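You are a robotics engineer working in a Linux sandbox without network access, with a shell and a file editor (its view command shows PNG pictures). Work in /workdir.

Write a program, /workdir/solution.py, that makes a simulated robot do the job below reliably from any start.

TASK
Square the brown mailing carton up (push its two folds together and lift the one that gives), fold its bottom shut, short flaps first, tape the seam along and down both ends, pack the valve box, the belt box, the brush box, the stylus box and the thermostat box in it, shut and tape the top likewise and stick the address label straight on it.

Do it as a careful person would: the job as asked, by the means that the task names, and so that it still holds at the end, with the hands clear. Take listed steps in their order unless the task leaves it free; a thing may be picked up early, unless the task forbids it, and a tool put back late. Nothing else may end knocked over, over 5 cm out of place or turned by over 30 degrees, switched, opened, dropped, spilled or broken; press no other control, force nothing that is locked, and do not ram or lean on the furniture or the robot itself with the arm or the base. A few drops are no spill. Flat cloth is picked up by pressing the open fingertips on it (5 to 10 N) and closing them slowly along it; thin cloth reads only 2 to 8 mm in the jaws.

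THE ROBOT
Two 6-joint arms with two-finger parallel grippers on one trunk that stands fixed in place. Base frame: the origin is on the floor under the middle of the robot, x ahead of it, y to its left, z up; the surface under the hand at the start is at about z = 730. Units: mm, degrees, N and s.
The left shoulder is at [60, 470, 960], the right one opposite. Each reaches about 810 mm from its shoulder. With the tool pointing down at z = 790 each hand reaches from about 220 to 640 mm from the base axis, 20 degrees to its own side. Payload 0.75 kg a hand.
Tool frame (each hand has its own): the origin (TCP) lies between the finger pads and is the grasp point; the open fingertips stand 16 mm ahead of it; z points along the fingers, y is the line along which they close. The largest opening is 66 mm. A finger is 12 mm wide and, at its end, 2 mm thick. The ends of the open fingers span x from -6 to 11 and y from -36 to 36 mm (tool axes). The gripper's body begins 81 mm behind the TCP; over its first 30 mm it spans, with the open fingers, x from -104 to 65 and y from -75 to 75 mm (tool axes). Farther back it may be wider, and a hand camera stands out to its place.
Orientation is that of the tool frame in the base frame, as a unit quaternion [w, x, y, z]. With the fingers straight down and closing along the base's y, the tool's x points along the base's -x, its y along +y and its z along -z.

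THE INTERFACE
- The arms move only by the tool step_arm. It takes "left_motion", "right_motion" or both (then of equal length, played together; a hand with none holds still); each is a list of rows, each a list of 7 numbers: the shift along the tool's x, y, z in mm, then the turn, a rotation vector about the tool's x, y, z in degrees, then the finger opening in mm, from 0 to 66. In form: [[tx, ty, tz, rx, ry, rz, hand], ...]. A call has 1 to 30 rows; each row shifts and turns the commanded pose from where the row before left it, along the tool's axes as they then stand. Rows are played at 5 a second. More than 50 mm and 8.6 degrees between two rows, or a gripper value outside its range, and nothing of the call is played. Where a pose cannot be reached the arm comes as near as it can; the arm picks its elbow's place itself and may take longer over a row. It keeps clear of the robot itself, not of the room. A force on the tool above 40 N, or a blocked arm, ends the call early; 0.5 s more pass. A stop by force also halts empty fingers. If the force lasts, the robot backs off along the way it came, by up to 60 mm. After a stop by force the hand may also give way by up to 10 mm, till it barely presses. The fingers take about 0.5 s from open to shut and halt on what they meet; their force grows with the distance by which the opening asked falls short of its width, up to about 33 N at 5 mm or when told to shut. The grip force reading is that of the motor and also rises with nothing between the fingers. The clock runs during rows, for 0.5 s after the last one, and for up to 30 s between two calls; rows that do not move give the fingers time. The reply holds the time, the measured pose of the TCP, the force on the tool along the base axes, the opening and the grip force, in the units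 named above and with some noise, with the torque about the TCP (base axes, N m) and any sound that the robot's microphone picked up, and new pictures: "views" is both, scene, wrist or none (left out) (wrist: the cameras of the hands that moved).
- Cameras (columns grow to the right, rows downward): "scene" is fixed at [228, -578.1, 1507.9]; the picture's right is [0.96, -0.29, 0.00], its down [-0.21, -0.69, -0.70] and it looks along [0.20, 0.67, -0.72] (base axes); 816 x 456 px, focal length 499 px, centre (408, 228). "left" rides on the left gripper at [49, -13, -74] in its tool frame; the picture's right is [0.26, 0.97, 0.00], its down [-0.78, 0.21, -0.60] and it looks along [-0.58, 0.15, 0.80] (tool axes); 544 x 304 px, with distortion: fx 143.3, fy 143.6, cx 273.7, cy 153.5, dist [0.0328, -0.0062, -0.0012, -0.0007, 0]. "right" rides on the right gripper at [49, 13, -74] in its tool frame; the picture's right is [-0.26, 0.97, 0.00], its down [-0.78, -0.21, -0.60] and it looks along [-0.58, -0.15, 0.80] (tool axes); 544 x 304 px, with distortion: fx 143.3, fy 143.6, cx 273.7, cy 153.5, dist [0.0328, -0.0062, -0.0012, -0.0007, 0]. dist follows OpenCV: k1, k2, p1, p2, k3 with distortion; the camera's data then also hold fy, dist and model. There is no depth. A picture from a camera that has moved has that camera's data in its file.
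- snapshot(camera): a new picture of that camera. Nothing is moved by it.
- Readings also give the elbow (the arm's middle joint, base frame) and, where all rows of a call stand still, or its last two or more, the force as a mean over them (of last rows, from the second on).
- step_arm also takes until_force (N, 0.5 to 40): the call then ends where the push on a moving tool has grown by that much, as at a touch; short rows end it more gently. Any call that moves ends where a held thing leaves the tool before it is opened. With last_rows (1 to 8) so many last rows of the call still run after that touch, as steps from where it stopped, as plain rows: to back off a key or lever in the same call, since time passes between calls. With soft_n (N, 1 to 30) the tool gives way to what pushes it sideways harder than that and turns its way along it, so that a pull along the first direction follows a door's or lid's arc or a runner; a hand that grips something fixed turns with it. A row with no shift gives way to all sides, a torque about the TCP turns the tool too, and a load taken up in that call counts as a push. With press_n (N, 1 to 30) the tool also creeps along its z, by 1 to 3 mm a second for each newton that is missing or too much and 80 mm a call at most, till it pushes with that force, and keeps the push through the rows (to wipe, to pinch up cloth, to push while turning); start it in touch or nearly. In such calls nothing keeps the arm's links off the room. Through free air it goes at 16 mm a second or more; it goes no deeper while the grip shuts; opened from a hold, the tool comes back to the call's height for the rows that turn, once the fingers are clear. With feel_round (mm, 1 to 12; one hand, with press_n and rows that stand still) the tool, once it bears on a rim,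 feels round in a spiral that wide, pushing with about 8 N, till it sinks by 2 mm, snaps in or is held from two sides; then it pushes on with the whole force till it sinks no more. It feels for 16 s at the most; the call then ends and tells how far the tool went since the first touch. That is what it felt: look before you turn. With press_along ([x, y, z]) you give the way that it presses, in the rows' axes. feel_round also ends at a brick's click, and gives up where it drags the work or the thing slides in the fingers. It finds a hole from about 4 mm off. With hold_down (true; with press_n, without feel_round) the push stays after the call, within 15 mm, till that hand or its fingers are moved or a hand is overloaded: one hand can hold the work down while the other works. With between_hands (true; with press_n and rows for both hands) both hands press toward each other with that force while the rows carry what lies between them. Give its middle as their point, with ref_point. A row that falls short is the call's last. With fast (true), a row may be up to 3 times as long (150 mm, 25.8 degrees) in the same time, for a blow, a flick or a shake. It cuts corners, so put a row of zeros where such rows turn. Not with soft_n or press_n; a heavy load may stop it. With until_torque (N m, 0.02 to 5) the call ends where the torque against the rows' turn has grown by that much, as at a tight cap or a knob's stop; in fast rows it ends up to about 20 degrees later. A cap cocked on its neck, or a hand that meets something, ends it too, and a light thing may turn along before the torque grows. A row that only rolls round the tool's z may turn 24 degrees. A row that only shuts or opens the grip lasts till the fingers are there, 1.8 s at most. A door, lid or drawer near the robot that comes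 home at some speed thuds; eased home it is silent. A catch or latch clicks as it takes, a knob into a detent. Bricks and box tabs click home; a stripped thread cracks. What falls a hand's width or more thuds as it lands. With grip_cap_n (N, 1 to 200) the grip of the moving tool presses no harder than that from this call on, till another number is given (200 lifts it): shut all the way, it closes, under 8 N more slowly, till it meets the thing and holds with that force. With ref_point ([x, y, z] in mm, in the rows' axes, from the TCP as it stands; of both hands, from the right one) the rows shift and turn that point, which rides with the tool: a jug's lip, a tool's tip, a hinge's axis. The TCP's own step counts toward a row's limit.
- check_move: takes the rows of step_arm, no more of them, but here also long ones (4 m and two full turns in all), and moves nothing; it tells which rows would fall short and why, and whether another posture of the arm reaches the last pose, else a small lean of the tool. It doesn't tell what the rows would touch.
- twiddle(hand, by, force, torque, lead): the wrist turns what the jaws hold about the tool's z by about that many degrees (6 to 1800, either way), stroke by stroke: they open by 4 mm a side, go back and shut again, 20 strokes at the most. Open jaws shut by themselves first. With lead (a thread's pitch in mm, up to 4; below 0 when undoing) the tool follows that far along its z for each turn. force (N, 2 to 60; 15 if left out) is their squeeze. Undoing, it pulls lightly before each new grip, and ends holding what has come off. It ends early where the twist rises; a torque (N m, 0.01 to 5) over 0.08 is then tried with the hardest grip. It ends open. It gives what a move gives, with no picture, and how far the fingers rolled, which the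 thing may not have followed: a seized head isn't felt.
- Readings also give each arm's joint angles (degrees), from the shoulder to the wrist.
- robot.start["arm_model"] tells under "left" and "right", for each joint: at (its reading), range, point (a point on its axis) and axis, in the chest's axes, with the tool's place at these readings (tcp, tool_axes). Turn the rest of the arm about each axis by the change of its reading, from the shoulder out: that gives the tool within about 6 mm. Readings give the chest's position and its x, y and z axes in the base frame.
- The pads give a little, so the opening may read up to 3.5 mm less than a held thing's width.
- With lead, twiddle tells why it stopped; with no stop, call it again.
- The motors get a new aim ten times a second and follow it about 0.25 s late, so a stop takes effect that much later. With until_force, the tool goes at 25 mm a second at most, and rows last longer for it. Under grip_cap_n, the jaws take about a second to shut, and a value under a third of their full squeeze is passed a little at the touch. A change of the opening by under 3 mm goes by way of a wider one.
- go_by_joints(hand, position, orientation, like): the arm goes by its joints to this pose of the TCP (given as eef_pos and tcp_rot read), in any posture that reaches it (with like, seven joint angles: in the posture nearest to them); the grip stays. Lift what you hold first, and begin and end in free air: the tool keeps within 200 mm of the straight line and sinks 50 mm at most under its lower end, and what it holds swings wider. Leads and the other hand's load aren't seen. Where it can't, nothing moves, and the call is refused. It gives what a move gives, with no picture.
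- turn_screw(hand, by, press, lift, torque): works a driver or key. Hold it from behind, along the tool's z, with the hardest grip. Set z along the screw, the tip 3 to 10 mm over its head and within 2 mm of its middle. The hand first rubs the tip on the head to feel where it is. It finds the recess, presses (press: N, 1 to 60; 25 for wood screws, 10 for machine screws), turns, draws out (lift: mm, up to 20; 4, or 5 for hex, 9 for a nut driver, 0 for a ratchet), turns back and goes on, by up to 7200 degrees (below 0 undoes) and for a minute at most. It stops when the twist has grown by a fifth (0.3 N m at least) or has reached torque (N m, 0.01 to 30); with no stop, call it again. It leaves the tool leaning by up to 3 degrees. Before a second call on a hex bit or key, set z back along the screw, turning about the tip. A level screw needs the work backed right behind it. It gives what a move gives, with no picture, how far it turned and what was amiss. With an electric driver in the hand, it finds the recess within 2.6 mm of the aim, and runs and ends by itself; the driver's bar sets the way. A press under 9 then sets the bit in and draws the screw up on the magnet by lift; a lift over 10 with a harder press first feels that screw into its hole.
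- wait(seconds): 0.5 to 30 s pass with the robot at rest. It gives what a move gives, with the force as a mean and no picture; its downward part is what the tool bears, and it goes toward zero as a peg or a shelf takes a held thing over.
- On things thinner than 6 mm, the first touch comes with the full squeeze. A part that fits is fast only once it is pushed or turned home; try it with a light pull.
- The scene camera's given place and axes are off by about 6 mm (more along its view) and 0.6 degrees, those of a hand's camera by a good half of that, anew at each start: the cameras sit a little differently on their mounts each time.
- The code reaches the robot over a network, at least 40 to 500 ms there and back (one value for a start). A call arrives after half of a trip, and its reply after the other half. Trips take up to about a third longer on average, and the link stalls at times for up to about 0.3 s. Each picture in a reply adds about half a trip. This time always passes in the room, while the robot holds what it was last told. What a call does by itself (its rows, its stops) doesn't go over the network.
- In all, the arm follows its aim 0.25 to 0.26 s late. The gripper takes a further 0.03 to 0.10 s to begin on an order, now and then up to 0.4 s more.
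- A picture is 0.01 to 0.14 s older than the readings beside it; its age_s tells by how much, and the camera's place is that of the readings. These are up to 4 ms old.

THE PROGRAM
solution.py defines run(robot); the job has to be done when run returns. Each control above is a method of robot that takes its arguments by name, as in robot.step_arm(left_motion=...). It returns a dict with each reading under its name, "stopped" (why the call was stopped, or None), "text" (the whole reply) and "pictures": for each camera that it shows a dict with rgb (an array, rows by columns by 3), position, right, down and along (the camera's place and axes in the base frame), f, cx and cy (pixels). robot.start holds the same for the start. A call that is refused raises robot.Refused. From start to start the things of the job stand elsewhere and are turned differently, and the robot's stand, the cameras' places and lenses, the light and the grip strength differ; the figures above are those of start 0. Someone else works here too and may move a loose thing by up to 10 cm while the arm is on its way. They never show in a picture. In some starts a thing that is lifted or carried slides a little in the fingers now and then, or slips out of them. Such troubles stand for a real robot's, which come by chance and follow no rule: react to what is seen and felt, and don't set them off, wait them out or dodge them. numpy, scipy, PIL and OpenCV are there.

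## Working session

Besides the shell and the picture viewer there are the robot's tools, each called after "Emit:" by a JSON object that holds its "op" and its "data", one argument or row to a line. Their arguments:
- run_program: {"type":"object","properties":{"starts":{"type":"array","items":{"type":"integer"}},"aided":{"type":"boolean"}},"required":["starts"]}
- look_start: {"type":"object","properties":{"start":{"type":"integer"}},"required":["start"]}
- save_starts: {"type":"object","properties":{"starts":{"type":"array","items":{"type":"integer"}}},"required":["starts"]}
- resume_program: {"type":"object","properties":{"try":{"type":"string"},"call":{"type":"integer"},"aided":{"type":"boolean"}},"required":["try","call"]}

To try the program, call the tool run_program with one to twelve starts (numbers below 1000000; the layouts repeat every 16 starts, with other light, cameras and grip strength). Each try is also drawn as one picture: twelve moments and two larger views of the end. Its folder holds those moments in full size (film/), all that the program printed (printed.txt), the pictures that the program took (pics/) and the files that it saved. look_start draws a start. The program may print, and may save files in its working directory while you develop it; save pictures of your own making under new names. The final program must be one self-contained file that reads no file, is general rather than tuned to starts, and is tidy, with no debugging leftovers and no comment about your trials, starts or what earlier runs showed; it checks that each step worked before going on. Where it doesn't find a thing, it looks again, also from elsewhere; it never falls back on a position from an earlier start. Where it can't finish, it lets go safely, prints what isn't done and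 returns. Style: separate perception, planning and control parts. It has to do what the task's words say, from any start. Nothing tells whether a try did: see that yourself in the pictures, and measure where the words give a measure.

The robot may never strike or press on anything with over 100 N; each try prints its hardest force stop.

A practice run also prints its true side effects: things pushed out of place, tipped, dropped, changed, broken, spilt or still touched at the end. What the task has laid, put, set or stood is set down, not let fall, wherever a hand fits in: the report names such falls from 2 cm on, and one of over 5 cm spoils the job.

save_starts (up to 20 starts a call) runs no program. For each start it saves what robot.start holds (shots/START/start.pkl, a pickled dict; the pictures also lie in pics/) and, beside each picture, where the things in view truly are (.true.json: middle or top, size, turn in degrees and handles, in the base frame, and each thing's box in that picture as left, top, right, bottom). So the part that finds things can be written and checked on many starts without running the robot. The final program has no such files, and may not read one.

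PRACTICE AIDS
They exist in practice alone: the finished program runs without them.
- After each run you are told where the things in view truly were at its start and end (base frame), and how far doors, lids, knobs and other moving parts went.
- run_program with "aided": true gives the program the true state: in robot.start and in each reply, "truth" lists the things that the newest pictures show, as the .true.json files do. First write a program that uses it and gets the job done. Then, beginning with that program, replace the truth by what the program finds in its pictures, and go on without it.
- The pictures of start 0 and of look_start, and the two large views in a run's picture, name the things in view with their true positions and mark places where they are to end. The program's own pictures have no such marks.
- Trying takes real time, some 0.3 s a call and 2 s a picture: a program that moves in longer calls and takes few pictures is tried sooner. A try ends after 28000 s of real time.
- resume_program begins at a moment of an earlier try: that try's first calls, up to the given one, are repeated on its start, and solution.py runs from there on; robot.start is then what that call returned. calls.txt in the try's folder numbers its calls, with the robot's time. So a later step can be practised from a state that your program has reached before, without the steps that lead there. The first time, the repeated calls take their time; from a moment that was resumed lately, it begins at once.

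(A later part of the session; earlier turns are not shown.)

View /workdir/viz/m.png

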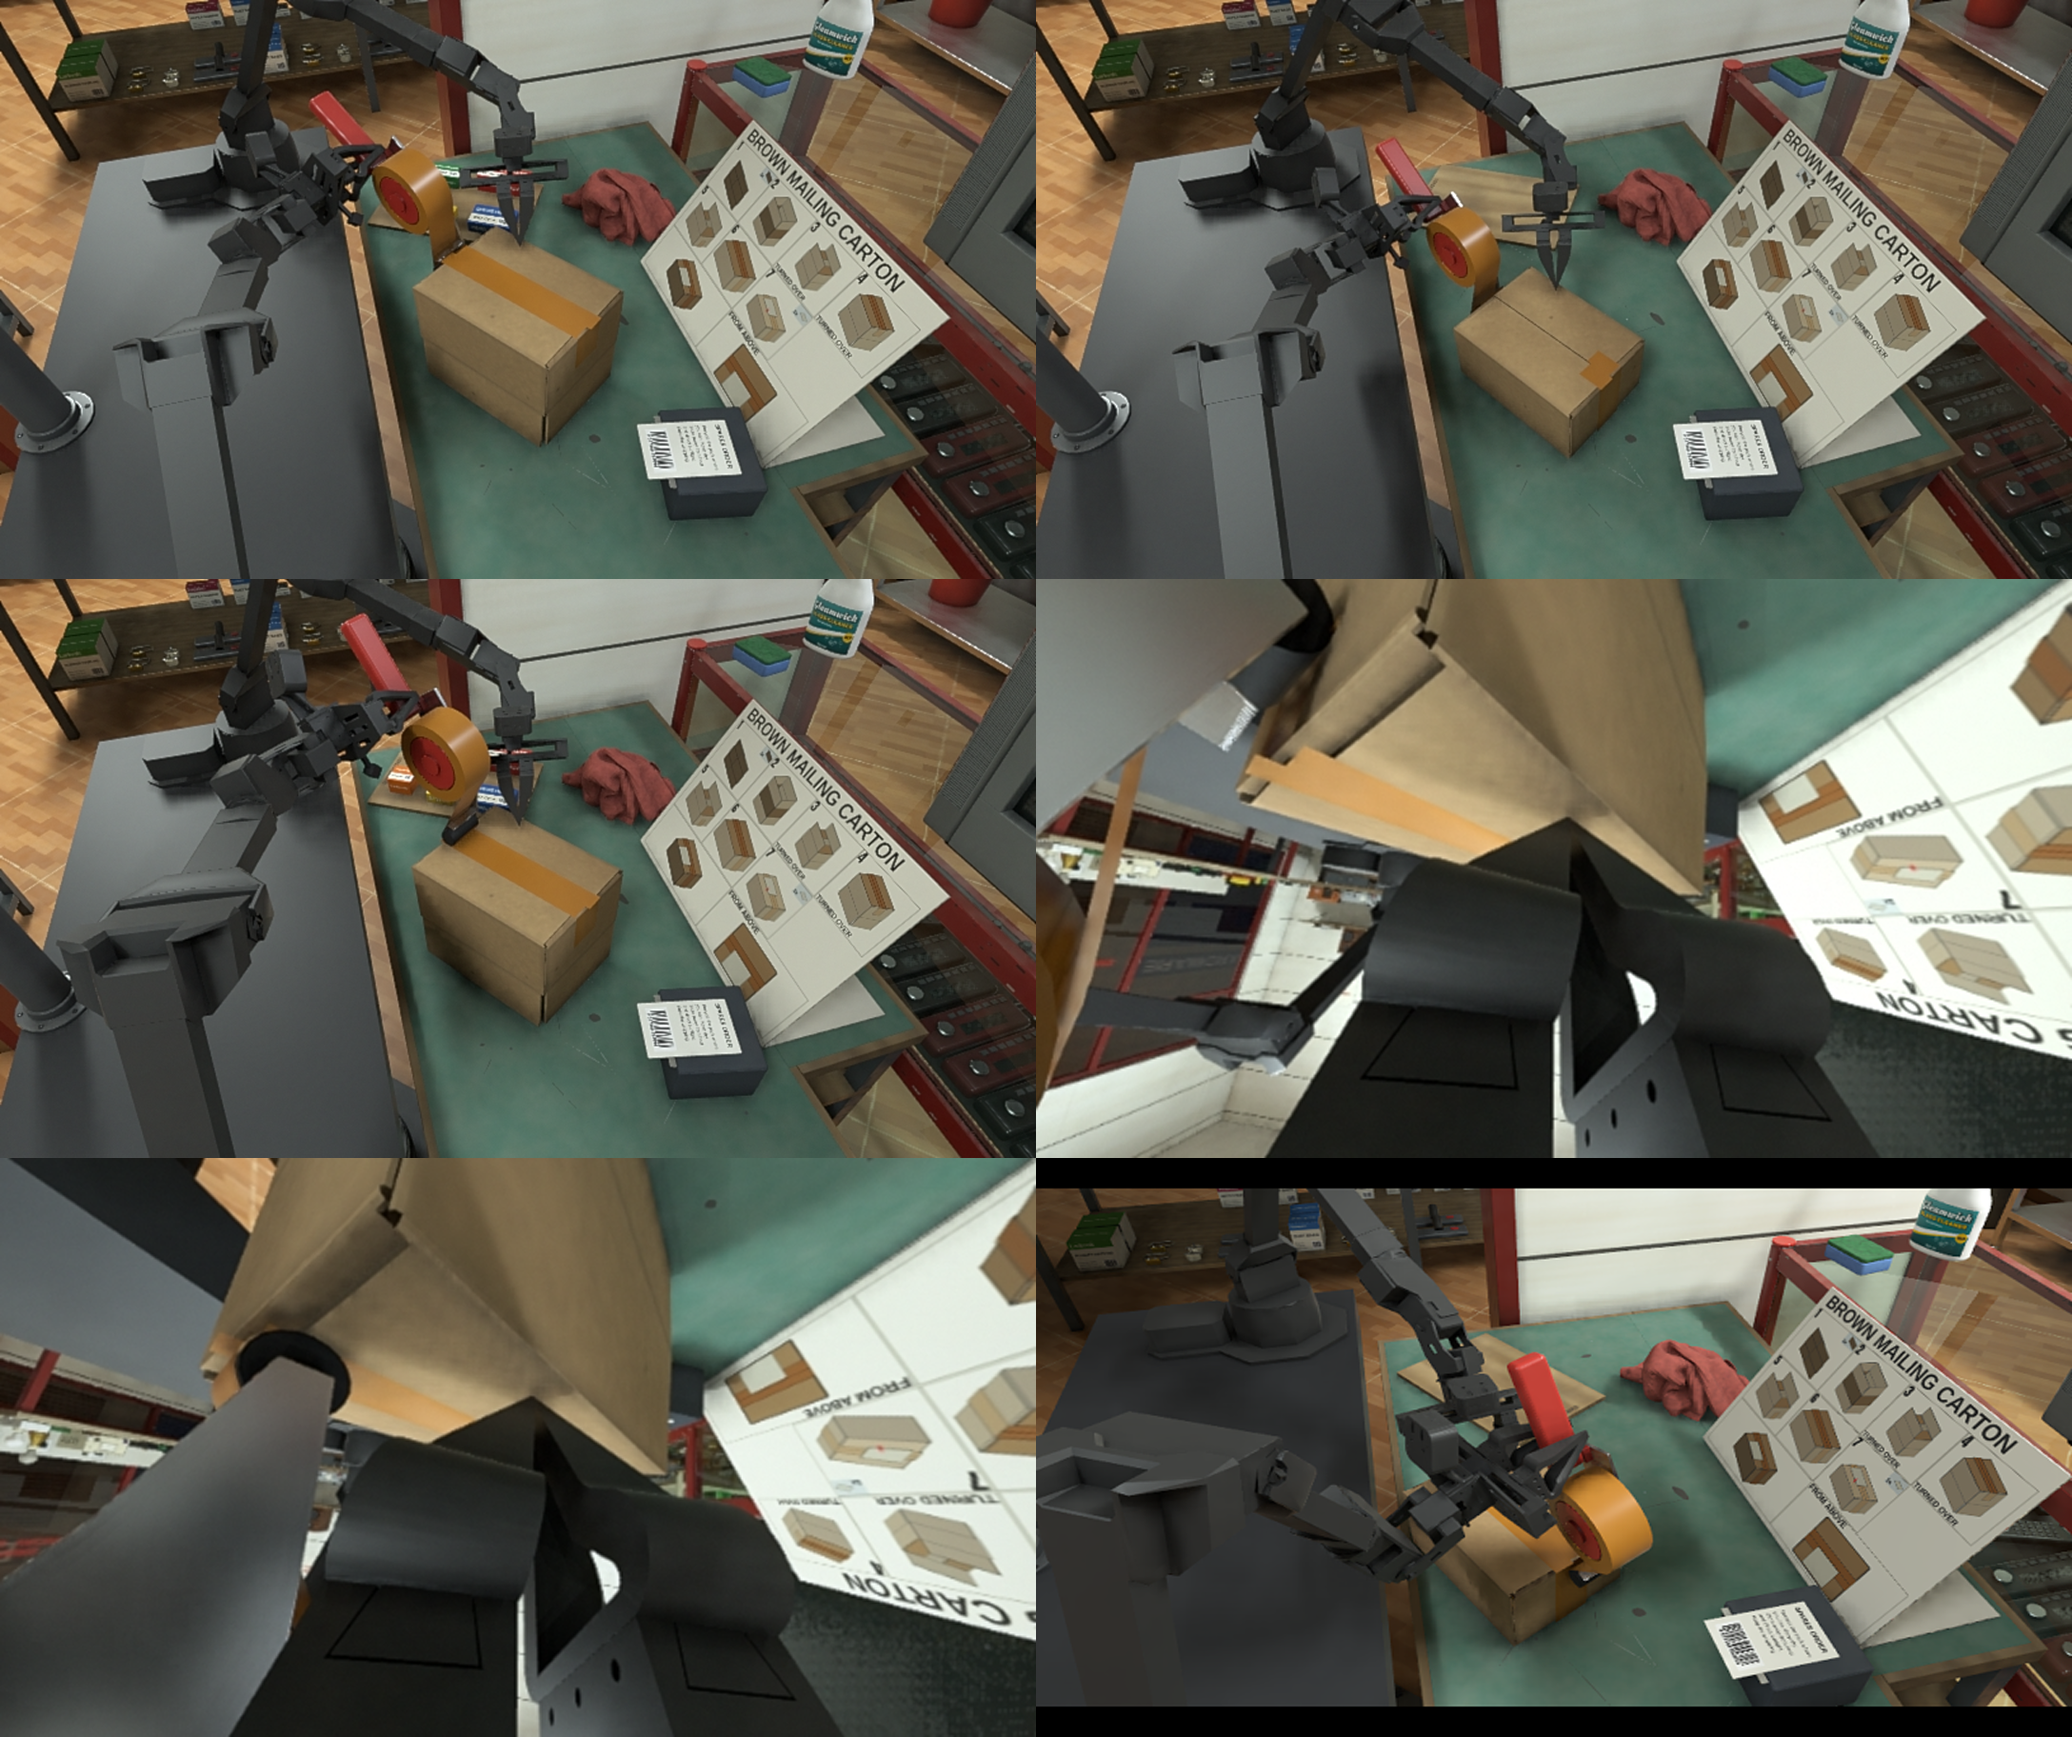

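```bash
cd /workdir; ls; wc -l src/*.py; cat src/a_geometry.py src/b_control.py
```

```text
crop.py
dev
last.sh
mont.py
ov.py
pics
rep.sh
runs
shots
solution.py
src
src_v1
src_v2
src_v3
src_v4
src_v5
start0
viz
  147 src/a_geometry.py
  239 src/b_control.py
  275 src/c1_vision.py
  157 src/c2_eyes.py
  139 src/d1_layout.py
  595 src/d2_moves.py
  296 src/e_job.py
 1848 total
from functools import partial

import numpy as np
import cv2
from scipy.spatial import ConvexHull
from scipy.spatial.transform import Rotation


# ======================================================================================
# Geometry and kinematics (mm, degrees, N; base frame unless told otherwise)
# ======================================================================================

def vec(*a):
    return np.array(a, float)


X, Y, Z = np.eye(3)


def unit(v):
    return np.asarray(v, float) / np.linalg.norm(v)


def cos_sin(angle):
    return np.cos(np.radians(angle)), np.sin(np.radians(angle))


def heading(angle):
    return vec(*cos_sin(angle), 0)


def bearing(v):
    return np.degrees(np.arctan2(v[1], v[0]))


def wrap(angle, period=360.0):
    return (angle + period / 2) % period - period / 2


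def rx(angle):
    c, s = cos_sin(angle)
    return np.array([[1, 0, 0], [0, c, -s], [0, s, c]])


def ry(angle):
    c, s = cos_sin(angle)
    return np.array([[c, 0, s], [0, 1, 0], [-s, 0, c]])


def rz(angle):
    c, s = cos_sin(angle)
    return np.array([[c, -s, 0], [s, c, 0], [0, 0, 1]])


def rot(rotvec):
    return cv2.Rodrigues(np.radians(np.asarray(rotvec, float)))[0]


def rotvec(R):
    return Rotation.from_matrix(R).as_rotvec(degrees=True)


def cross(a, b):
    return vec(a[1] * b[2] - a[2] * b[1], a[2] * b[0] - a[0] * b[2], a[0] * b[1] - a[1] * b[0])


def pointing(yaw, pitch, roll=0.0):
    """Tool axes with the fingers toward `yaw`, `pitch` below level; at roll 0 they close sideways."""
    return rz(yaw) @ ry(90 + pitch) @ rz(roll)


SIDE = {'left': 1, 'right': -1}
JOINT_LOW = vec(-175, -104, 2, -175, -105, -175)
JOINT_HIGH = vec(175, 70, 178, 175, 126, 175)
JOINT_SIGN = {'left': vec(-1, 1, 1, -1, 1, -1), 'right': np.ones(6)}
UPPER_ARM, FOREARM, WRIST_TO_TCP = vec(60, 0, 300), 300.0, 200.0


def shoulder(hand):
    return vec(60, 470 * SIDE[hand], 960)


def chain(hand, q):
    """Points and directions of the six joint axes, and the tool pose."""
    R1 = rz(q[0])
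    R2 = R1 @ ry(q[1])
    R3 = R2 @ ry(q[2])
    R4 = R3 @ rz(q[3])
    R6 = R4 @ ry(q[4]) @ rz(q[5])
    base = shoulder(hand)
    elbow = base + R2 @ UPPER_ARM
    wrist = elbow + FOREARM * R3[:, 2]
    points = np.array([base, base, elbow, wrist, wrist, wrist])
    axes = np.array([Z, R1[:, 1], R1[:, 1], R3[:, 2], R4[:, 1], R6[:, 2]])
    return points, axes, wrist + WRIST_TO_TCP * R6[:, 2], R6


def forward(hand, q):
    return chain(hand, q)[2:]


def postures(hand, p, R):
    """All joint vectors (elbow up) that put the tool at this pose; the wrist's roll may lie beyond its stops."""
    w = p - WRIST_TO_TCP * R[:, 2] - shoulder(hand)
    upper, d = np.linalg.norm(UPPER_ARM), np.linalg.norm(w)
    if not 60 < d < upper + FOREARM - 1:
        return []
    crook = np.degrees(np.arctan2(UPPER_ARM[0], UPPER_ARM[2]))
    q1 = bearing(w)
    q2 = np.degrees(np.arctan2(np.hypot(w[0], w[1]), w[2])
                    - np.arccos((upper ** 2 + d ** 2 - FOREARM ** 2) / (2 * upper * d))) - crook
    q3 = 180 + crook - np.degrees(np.arccos((upper ** 2 + FOREARM ** 2 - d ** 2) / (2 * upper * FOREARM)))
    M = (rz(q1) @ ry(q2 + q3)).T @ R
    found = []
    for s in (1, -1):
        q = vec(q1, q2, q3, bearing(s * M[:2, 2]), s * np.degrees(np.arccos(np.clip(M[2, 2], -1, 1))),
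                bearing((-s * M[2, 0], s * M[2, 1])))
        if (q >= JOINT_LOW)[:5].all() and (q <= JOINT_HIGH)[:5].all():
            found.append(q)
    return found


def inverse(hand, p, R, near=vec(0, 0, 90, 0, 60, 0)):
    found = (vec(*q[:5], near[5] + wrap(q[5] - near[5])) for q in postures(hand, p, R))
    return min(found, key=lambda q: np.abs(q - near)[3:].sum(), default=None)


def between(a, b, share):
    """A posture on the way from a to b. While the wrist passes through straight, the other joints pause."""
    q = a + share * (b - a)
    if a[4] * b[4] < 0:
        band = min(12 / abs(a[4] - b[4]), 0.3)
        first, last = np.clip(a[4] / (a[4] - b[4]) + vec(-band, band), 0, 1)
        others = [0, 1, 2, 3, 5]
        q[others] = (a + (min(share, first) + max(share - last, 0)) / (first + 1 - last) * (b - a))[others]
    return q


def read_pose(reply, hand):
    w, x, y, z = reply[hand + '_tcp_rot']
    return vec(*reply[hand + '_eef_pos']), Rotation.from_quat([x, y, z, w]).as_matrix()


def read_joints(reply, hand):
    coarse = vec(*reply[hand + '_joint angles'])[[0, 1, 3, 4, 5, 6]] * JOINT_SIGN[hand]
    fine = inverse(hand, *read_pose(reply, hand), coarse)
    return fine if fine is not None and np.abs(fine - coarse).max() < 1 else coarse
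# ======================================================================================
# Control: true poses and wanted forces are turned into rows for the soft, sagging arms
# ======================================================================================

STIFFNESS = np.radians(vec(80, 265, 227, 38, 66, 10.4))     # N m per degree of each joint
FRICTION = vec(0.22, 0.57, 0.45, 0.17, 0.11, 0.33)          # degrees by which a joint stops short
UNCARRIED = (0.7, 0.8, 0.1)                                 # kg that sag at elbow, wrist and hand
FINGERTIP = vec(0, 0, 16)
NO_FORCE = np.zeros(3)


class Trouble(Exception):
    """A step did not come off."""


class FellShort(Trouble):
    """An arm could not follow its rows."""


class Way:
    """A way point: the tool's point `at` goes to `p` and pushes there with the force `push`."""

    def __init__(self, p, R, grip=None, push=NO_FORCE, at=np.zeros(3)):
        self.R, self.grip, self.push, self.at = R, grip, np.asarray(push, float), at
        self.p = np.asarray(p, float)

    def point(self, at):
        return self.p + self.R @ (at - self.at)

    def toward(self, goal, share):
        start = self.point(goal.at)
        return Way(start + share * (goal.p - start), self.R @ rot(share * rotvec(self.R.T @ goal.R)),
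                   goal.grip, self.push + share * (goal.push - self.push), goal.at)

    def moved(self, shift=NO_FORCE, grip=None, push=NO_FORCE):
        return Way(self.p + shift, self.R, grip, push, self.at)

    @property
    def tcp(self):
        return self.p - self.R @ self.at


class Place:
    """Where a thing stands: its origin and the way its first axis points."""

    def __init__(self, origin, yaw):
        self.origin, self.yaw, self.R = np.asarray(origin, float), float(yaw), rz(yaw)

    def point(self, *local):
        return self.origin + self.R @ vec(*local)

    def local(self, point):
        return (point - self.origin) @ self.R

    def shifted(self, *local, turn=0.0):
        return Place(self.point(*local), self.yaw + turn)

    def toward(self, other, share):
        return Place(self.origin + share * (other.origin - self.origin), self.yaw + share * wrap(other.yaw - self.yaw))

    def gap(self, other, radius=100.0):
        """By how much a point `radius` from the origin differs, at most, between the two places."""
        return np.linalg.norm((self.origin - other.origin)[:2]) + radius * abs(np.radians(wrap(self.yaw - other.yaw)))

    def way(self, local, R, grip=None, push=NO_FORCE, at=FINGERTIP):
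        return Way(self.point(*local), self.R @ R, grip, self.R @ push, at)


class Arm:
    """One arm's calibration, what it was last told, and the model of its sag and friction."""

    def __init__(self, hand):
        self.hand = hand
        self.offset = np.zeros(6)       # true joint angles less the read ones
        self.bias = np.zeros(6)         # what the sag model was seen to miss
        self.drag = np.zeros(6)         # the way in which each joint last slid
        self.load = (0.0, np.zeros(3))  # mass and centre of what the hand carries
        self.grip = 66.0
        self.q = self.aim = self.command = None

    def lead(self, q, way, drag):
        """By how much the motors must be told to go beyond q to get there and push as wanted."""
        points, axes, tcp, R = chain(self.hand, q)
        loads = [(points[2], 9.81 * UNCARRIED[0] * Z, 2), (points[3], 9.81 * UNCARRIED[1] * Z, 3),
                 (tcp - 100 * R[:, 2], 9.81 * UNCARRIED[2] * Z, 6),
                 (tcp + R @ self.load[1], 9.81 * self.load[0] * Z, 6), (tcp + R @ way.at, way.push, 6)]
        torque = np.zeros(6)
        for place, force, joints in loads:
            torque[:joints] += (np.cross(place - points, force) * axes).sum(1)[:joints] / 1000
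        return torque / STIFFNESS + drag * FRICTION + self.bias

    def rows(self, steps):
        """Rows for a list of (joint angles, way point), each with the state that it leaves."""
        q, drag, command, grip, out = self.q, self.drag, self.command, self.grip, []
        for q_next, way in steps:
            drag = np.clip(drag + (q_next - q) / 0.25, -1, 1)
            q, grip = q_next, grip if way.grip is None else float(way.grip)
            p, R = forward(self.hand, q - self.offset + self.lead(q, way, drag))
            shift, turn = command[1].T @ (p - command[0]), rotvec(command[1].T @ R)
            shift *= min(1, 49.5 / max(np.linalg.norm(shift), 1e-9))
            turn *= min(1, 8.5 / max(np.linalg.norm(turn), 1e-9))
            command = (command[0] + command[1] @ shift, command[1] @ rot(turn))
            out.append(([float(v) for v in (*shift, *turn, grip)], (q, way, drag, command, grip)))
        return out

    def within_stops(self, q):
        return vec(*q[:5], self.offset[5] + np.clip(q[5] - self.offset[5], -173, 173))

    def solve(self, ways):
        q, steps = self.q, []
        for way in ways:
            q_next = inverse(self.hand, way.tcp, way.R, q)
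            if q_next is None or np.abs(q_next - q).max() > 45:
                raise Trouble(f'the {self.hand} hand cannot reach {way.p.round()}')
            q = self.within_stops(q_next)
            steps.append((q, way))
        return steps


class Body:
    """Both arms and the link to the robot."""

    def __init__(self, robot):
        self.robot, self.reply = robot, robot.start
        self.arms = {hand: Arm(hand) for hand in SIDE}

    def joints(self, hand):
        return read_joints(self.reply, hand) + self.arms[hand].offset

    def where(self, hand, at=np.zeros(3)):
        """The measured true pose, as a way point of the tool's point `at`."""
        p, R = forward(hand, self.joints(hand))
        return Way(p + R @ at, R, at=at)

    def aim(self, hand):
        return self.arms[hand].aim

    def lag(self, hand):
        """By how much the tool lies off its aim."""
        return self.where(hand, self.aim(hand).at).p - self.aim(hand).p

    def width(self, hand):
        return self.reply[hand + '_grip_width']

    def force(self, hand):
        return vec(*self.reply.get(hand + '_mean force', self.reply[hand + '_force']))

    def twist(self, hand):
        """The size of the torque about the tool's z, in N m, less that of the load's weight."""
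        R, (mass, centre) = self.aim(hand).R, self.arms[hand].load
        return abs((self.reply[hand + '_moment'] + cross(R @ centre, 9.81e-3 * mass * Z)) @ R[:, 2])

    def anchor(self, hand, q=None):
        """Gives the arm an absolute command, so that the rows after it start from a known one."""
        arm = self.arms[hand]
        now = self.joints(hand)
        q = now if q is None else q
        arm.q, arm.aim = q, Way(*forward(hand, q))
        arm.drag, arm.bias = np.clip((q - now) / 0.25, -1, 1), np.zeros(6)
        told = q - arm.offset + arm.lead(q, arm.aim, arm.drag)
        arm.command = p, R = forward(hand, told)
        x, y, z, w = Rotation.from_matrix(R).as_quat()
        like = np.insert(told * JOINT_SIGN[hand], 2, 0.0)
        self.reply = self.robot.go_by_joints(hand=hand, position=p.tolist(), orientation=[w, x, y, z],
                                             like=like.tolist())

    def play(self, steps, still=0, **options):
        """Plays (joint angles, way point) steps of one or both arms together."""
        count = max(len(s) for s in steps.values()) + still
        rows = {hand: self.arms[hand].rows(s + s[-1:] * (count - len(s))) for hand, s in steps.items()}
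        for first in range(0, count, 30):
            part = {hand: r[first:first + 30] for hand, r in rows.items()}
            self.reply = self.robot.step_arm(**{hand + '_motion': [row for row, _ in r] for hand, r in part.items()},
                                             **options)
            for hand, r in part.items():
                arm = self.arms[hand]
                arm.q, arm.aim, arm.drag, arm.command, arm.grip = r[-1][1]
            if self.reply['stopped']:
                for hand in part:
                    arm = self.arms[hand]
                    arm.q, arm.aim, arm.command = self.joints(hand), self.where(hand), read_pose(self.reply, hand)
                raise Trouble(self.reply['stopped'])
            if 'out of reach' in self.reply['text']:
                for hand in part:
                    self.anchor(hand)
                raise FellShort('an arm cannot follow its path')

    def move(self, speed=30.0, turn=6.0, still=0, **paths):
        """Straight moves through way points, given by hand; the two hands keep in step."""
        paths = {hand: [w] if isinstance(w, Way) else w for hand, w in paths.items()}
        last = {hand: self.arms[hand].aim for hand in paths}
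        fine = {hand: [] for hand in paths}
        for goals in zip(*paths.values()):
            pairs = [(last[hand], goal) for hand, goal in zip(paths, goals)]
            count = max(int(np.ceil(max(np.linalg.norm(b.p - a.point(b.at)) / speed,
                                        np.linalg.norm(b.tcp - a.tcp) / 40,
                                        np.linalg.norm(rotvec(a.R.T @ b.R)) / turn,
                                        np.linalg.norm(b.push - a.push) / 6, 1e-3))) for a, b in pairs)
            for hand, (a, b) in zip(paths, pairs):
                fine[hand] += [a.toward(b, (i + 1) / count) for i in range(count)]
                last[hand] = b
        self.play({hand: self.arms[hand].solve(ways) for hand, ways in fine.items()}, still)

    def swing(self, grip=None, **goals):
        """Moves in free air, straight in the joints, to joint angles given by hand."""
        count = 1
        while True:
            steps = {}
            for hand, goal in goals.items():
                path = [between(self.arms[hand].q, goal, i / count) for i in range(count + 1)]
                steps[hand] = [(q, Way(*forward(hand, q), grip)) for q in path]
            excess = max(max(np.linalg.norm(b.p - a.p) / 42, np.linalg.norm(rotvec(a.R.T @ b.R)) / 7.5,
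                             np.abs(qb - qa).max() / 12)
                         for s in steps.values() for (qa, a), (qb, b) in zip(s, s[1:]))
            if excess <= 1:
                break
            count = max(count + 1, int(count * excess))
        try:
            self.play({hand: s[1:] for hand, s in steps.items()})
        except FellShort:
            for hand, goal in goals.items():
                self.anchor(hand, goal)

    def wait(self, seconds):
        self.reply = self.robot.wait(seconds=seconds)

    def settle(self, *hands, within=1.5, tries=2):
        """In free air: takes out what the arms are seen to lie off their aims."""
        for _ in range(tries):
            off = [hand for hand in hands if np.linalg.norm(self.lag(hand)) > within]
            if not off:
                return
            for hand in off:
                arm = self.arms[hand]
                miss = arm.q - self.joints(hand)
                miss[np.abs(miss) < 0.07] = 0
                arm.bias = np.clip(arm.bias + miss, -4, 4)
                arm.drag = np.where(miss * arm.drag < 0, 0.8 * np.sign(miss), arm.drag)
            self.play({hand: [(self.arms[hand].q, self.aim(hand))] for hand in off})
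```

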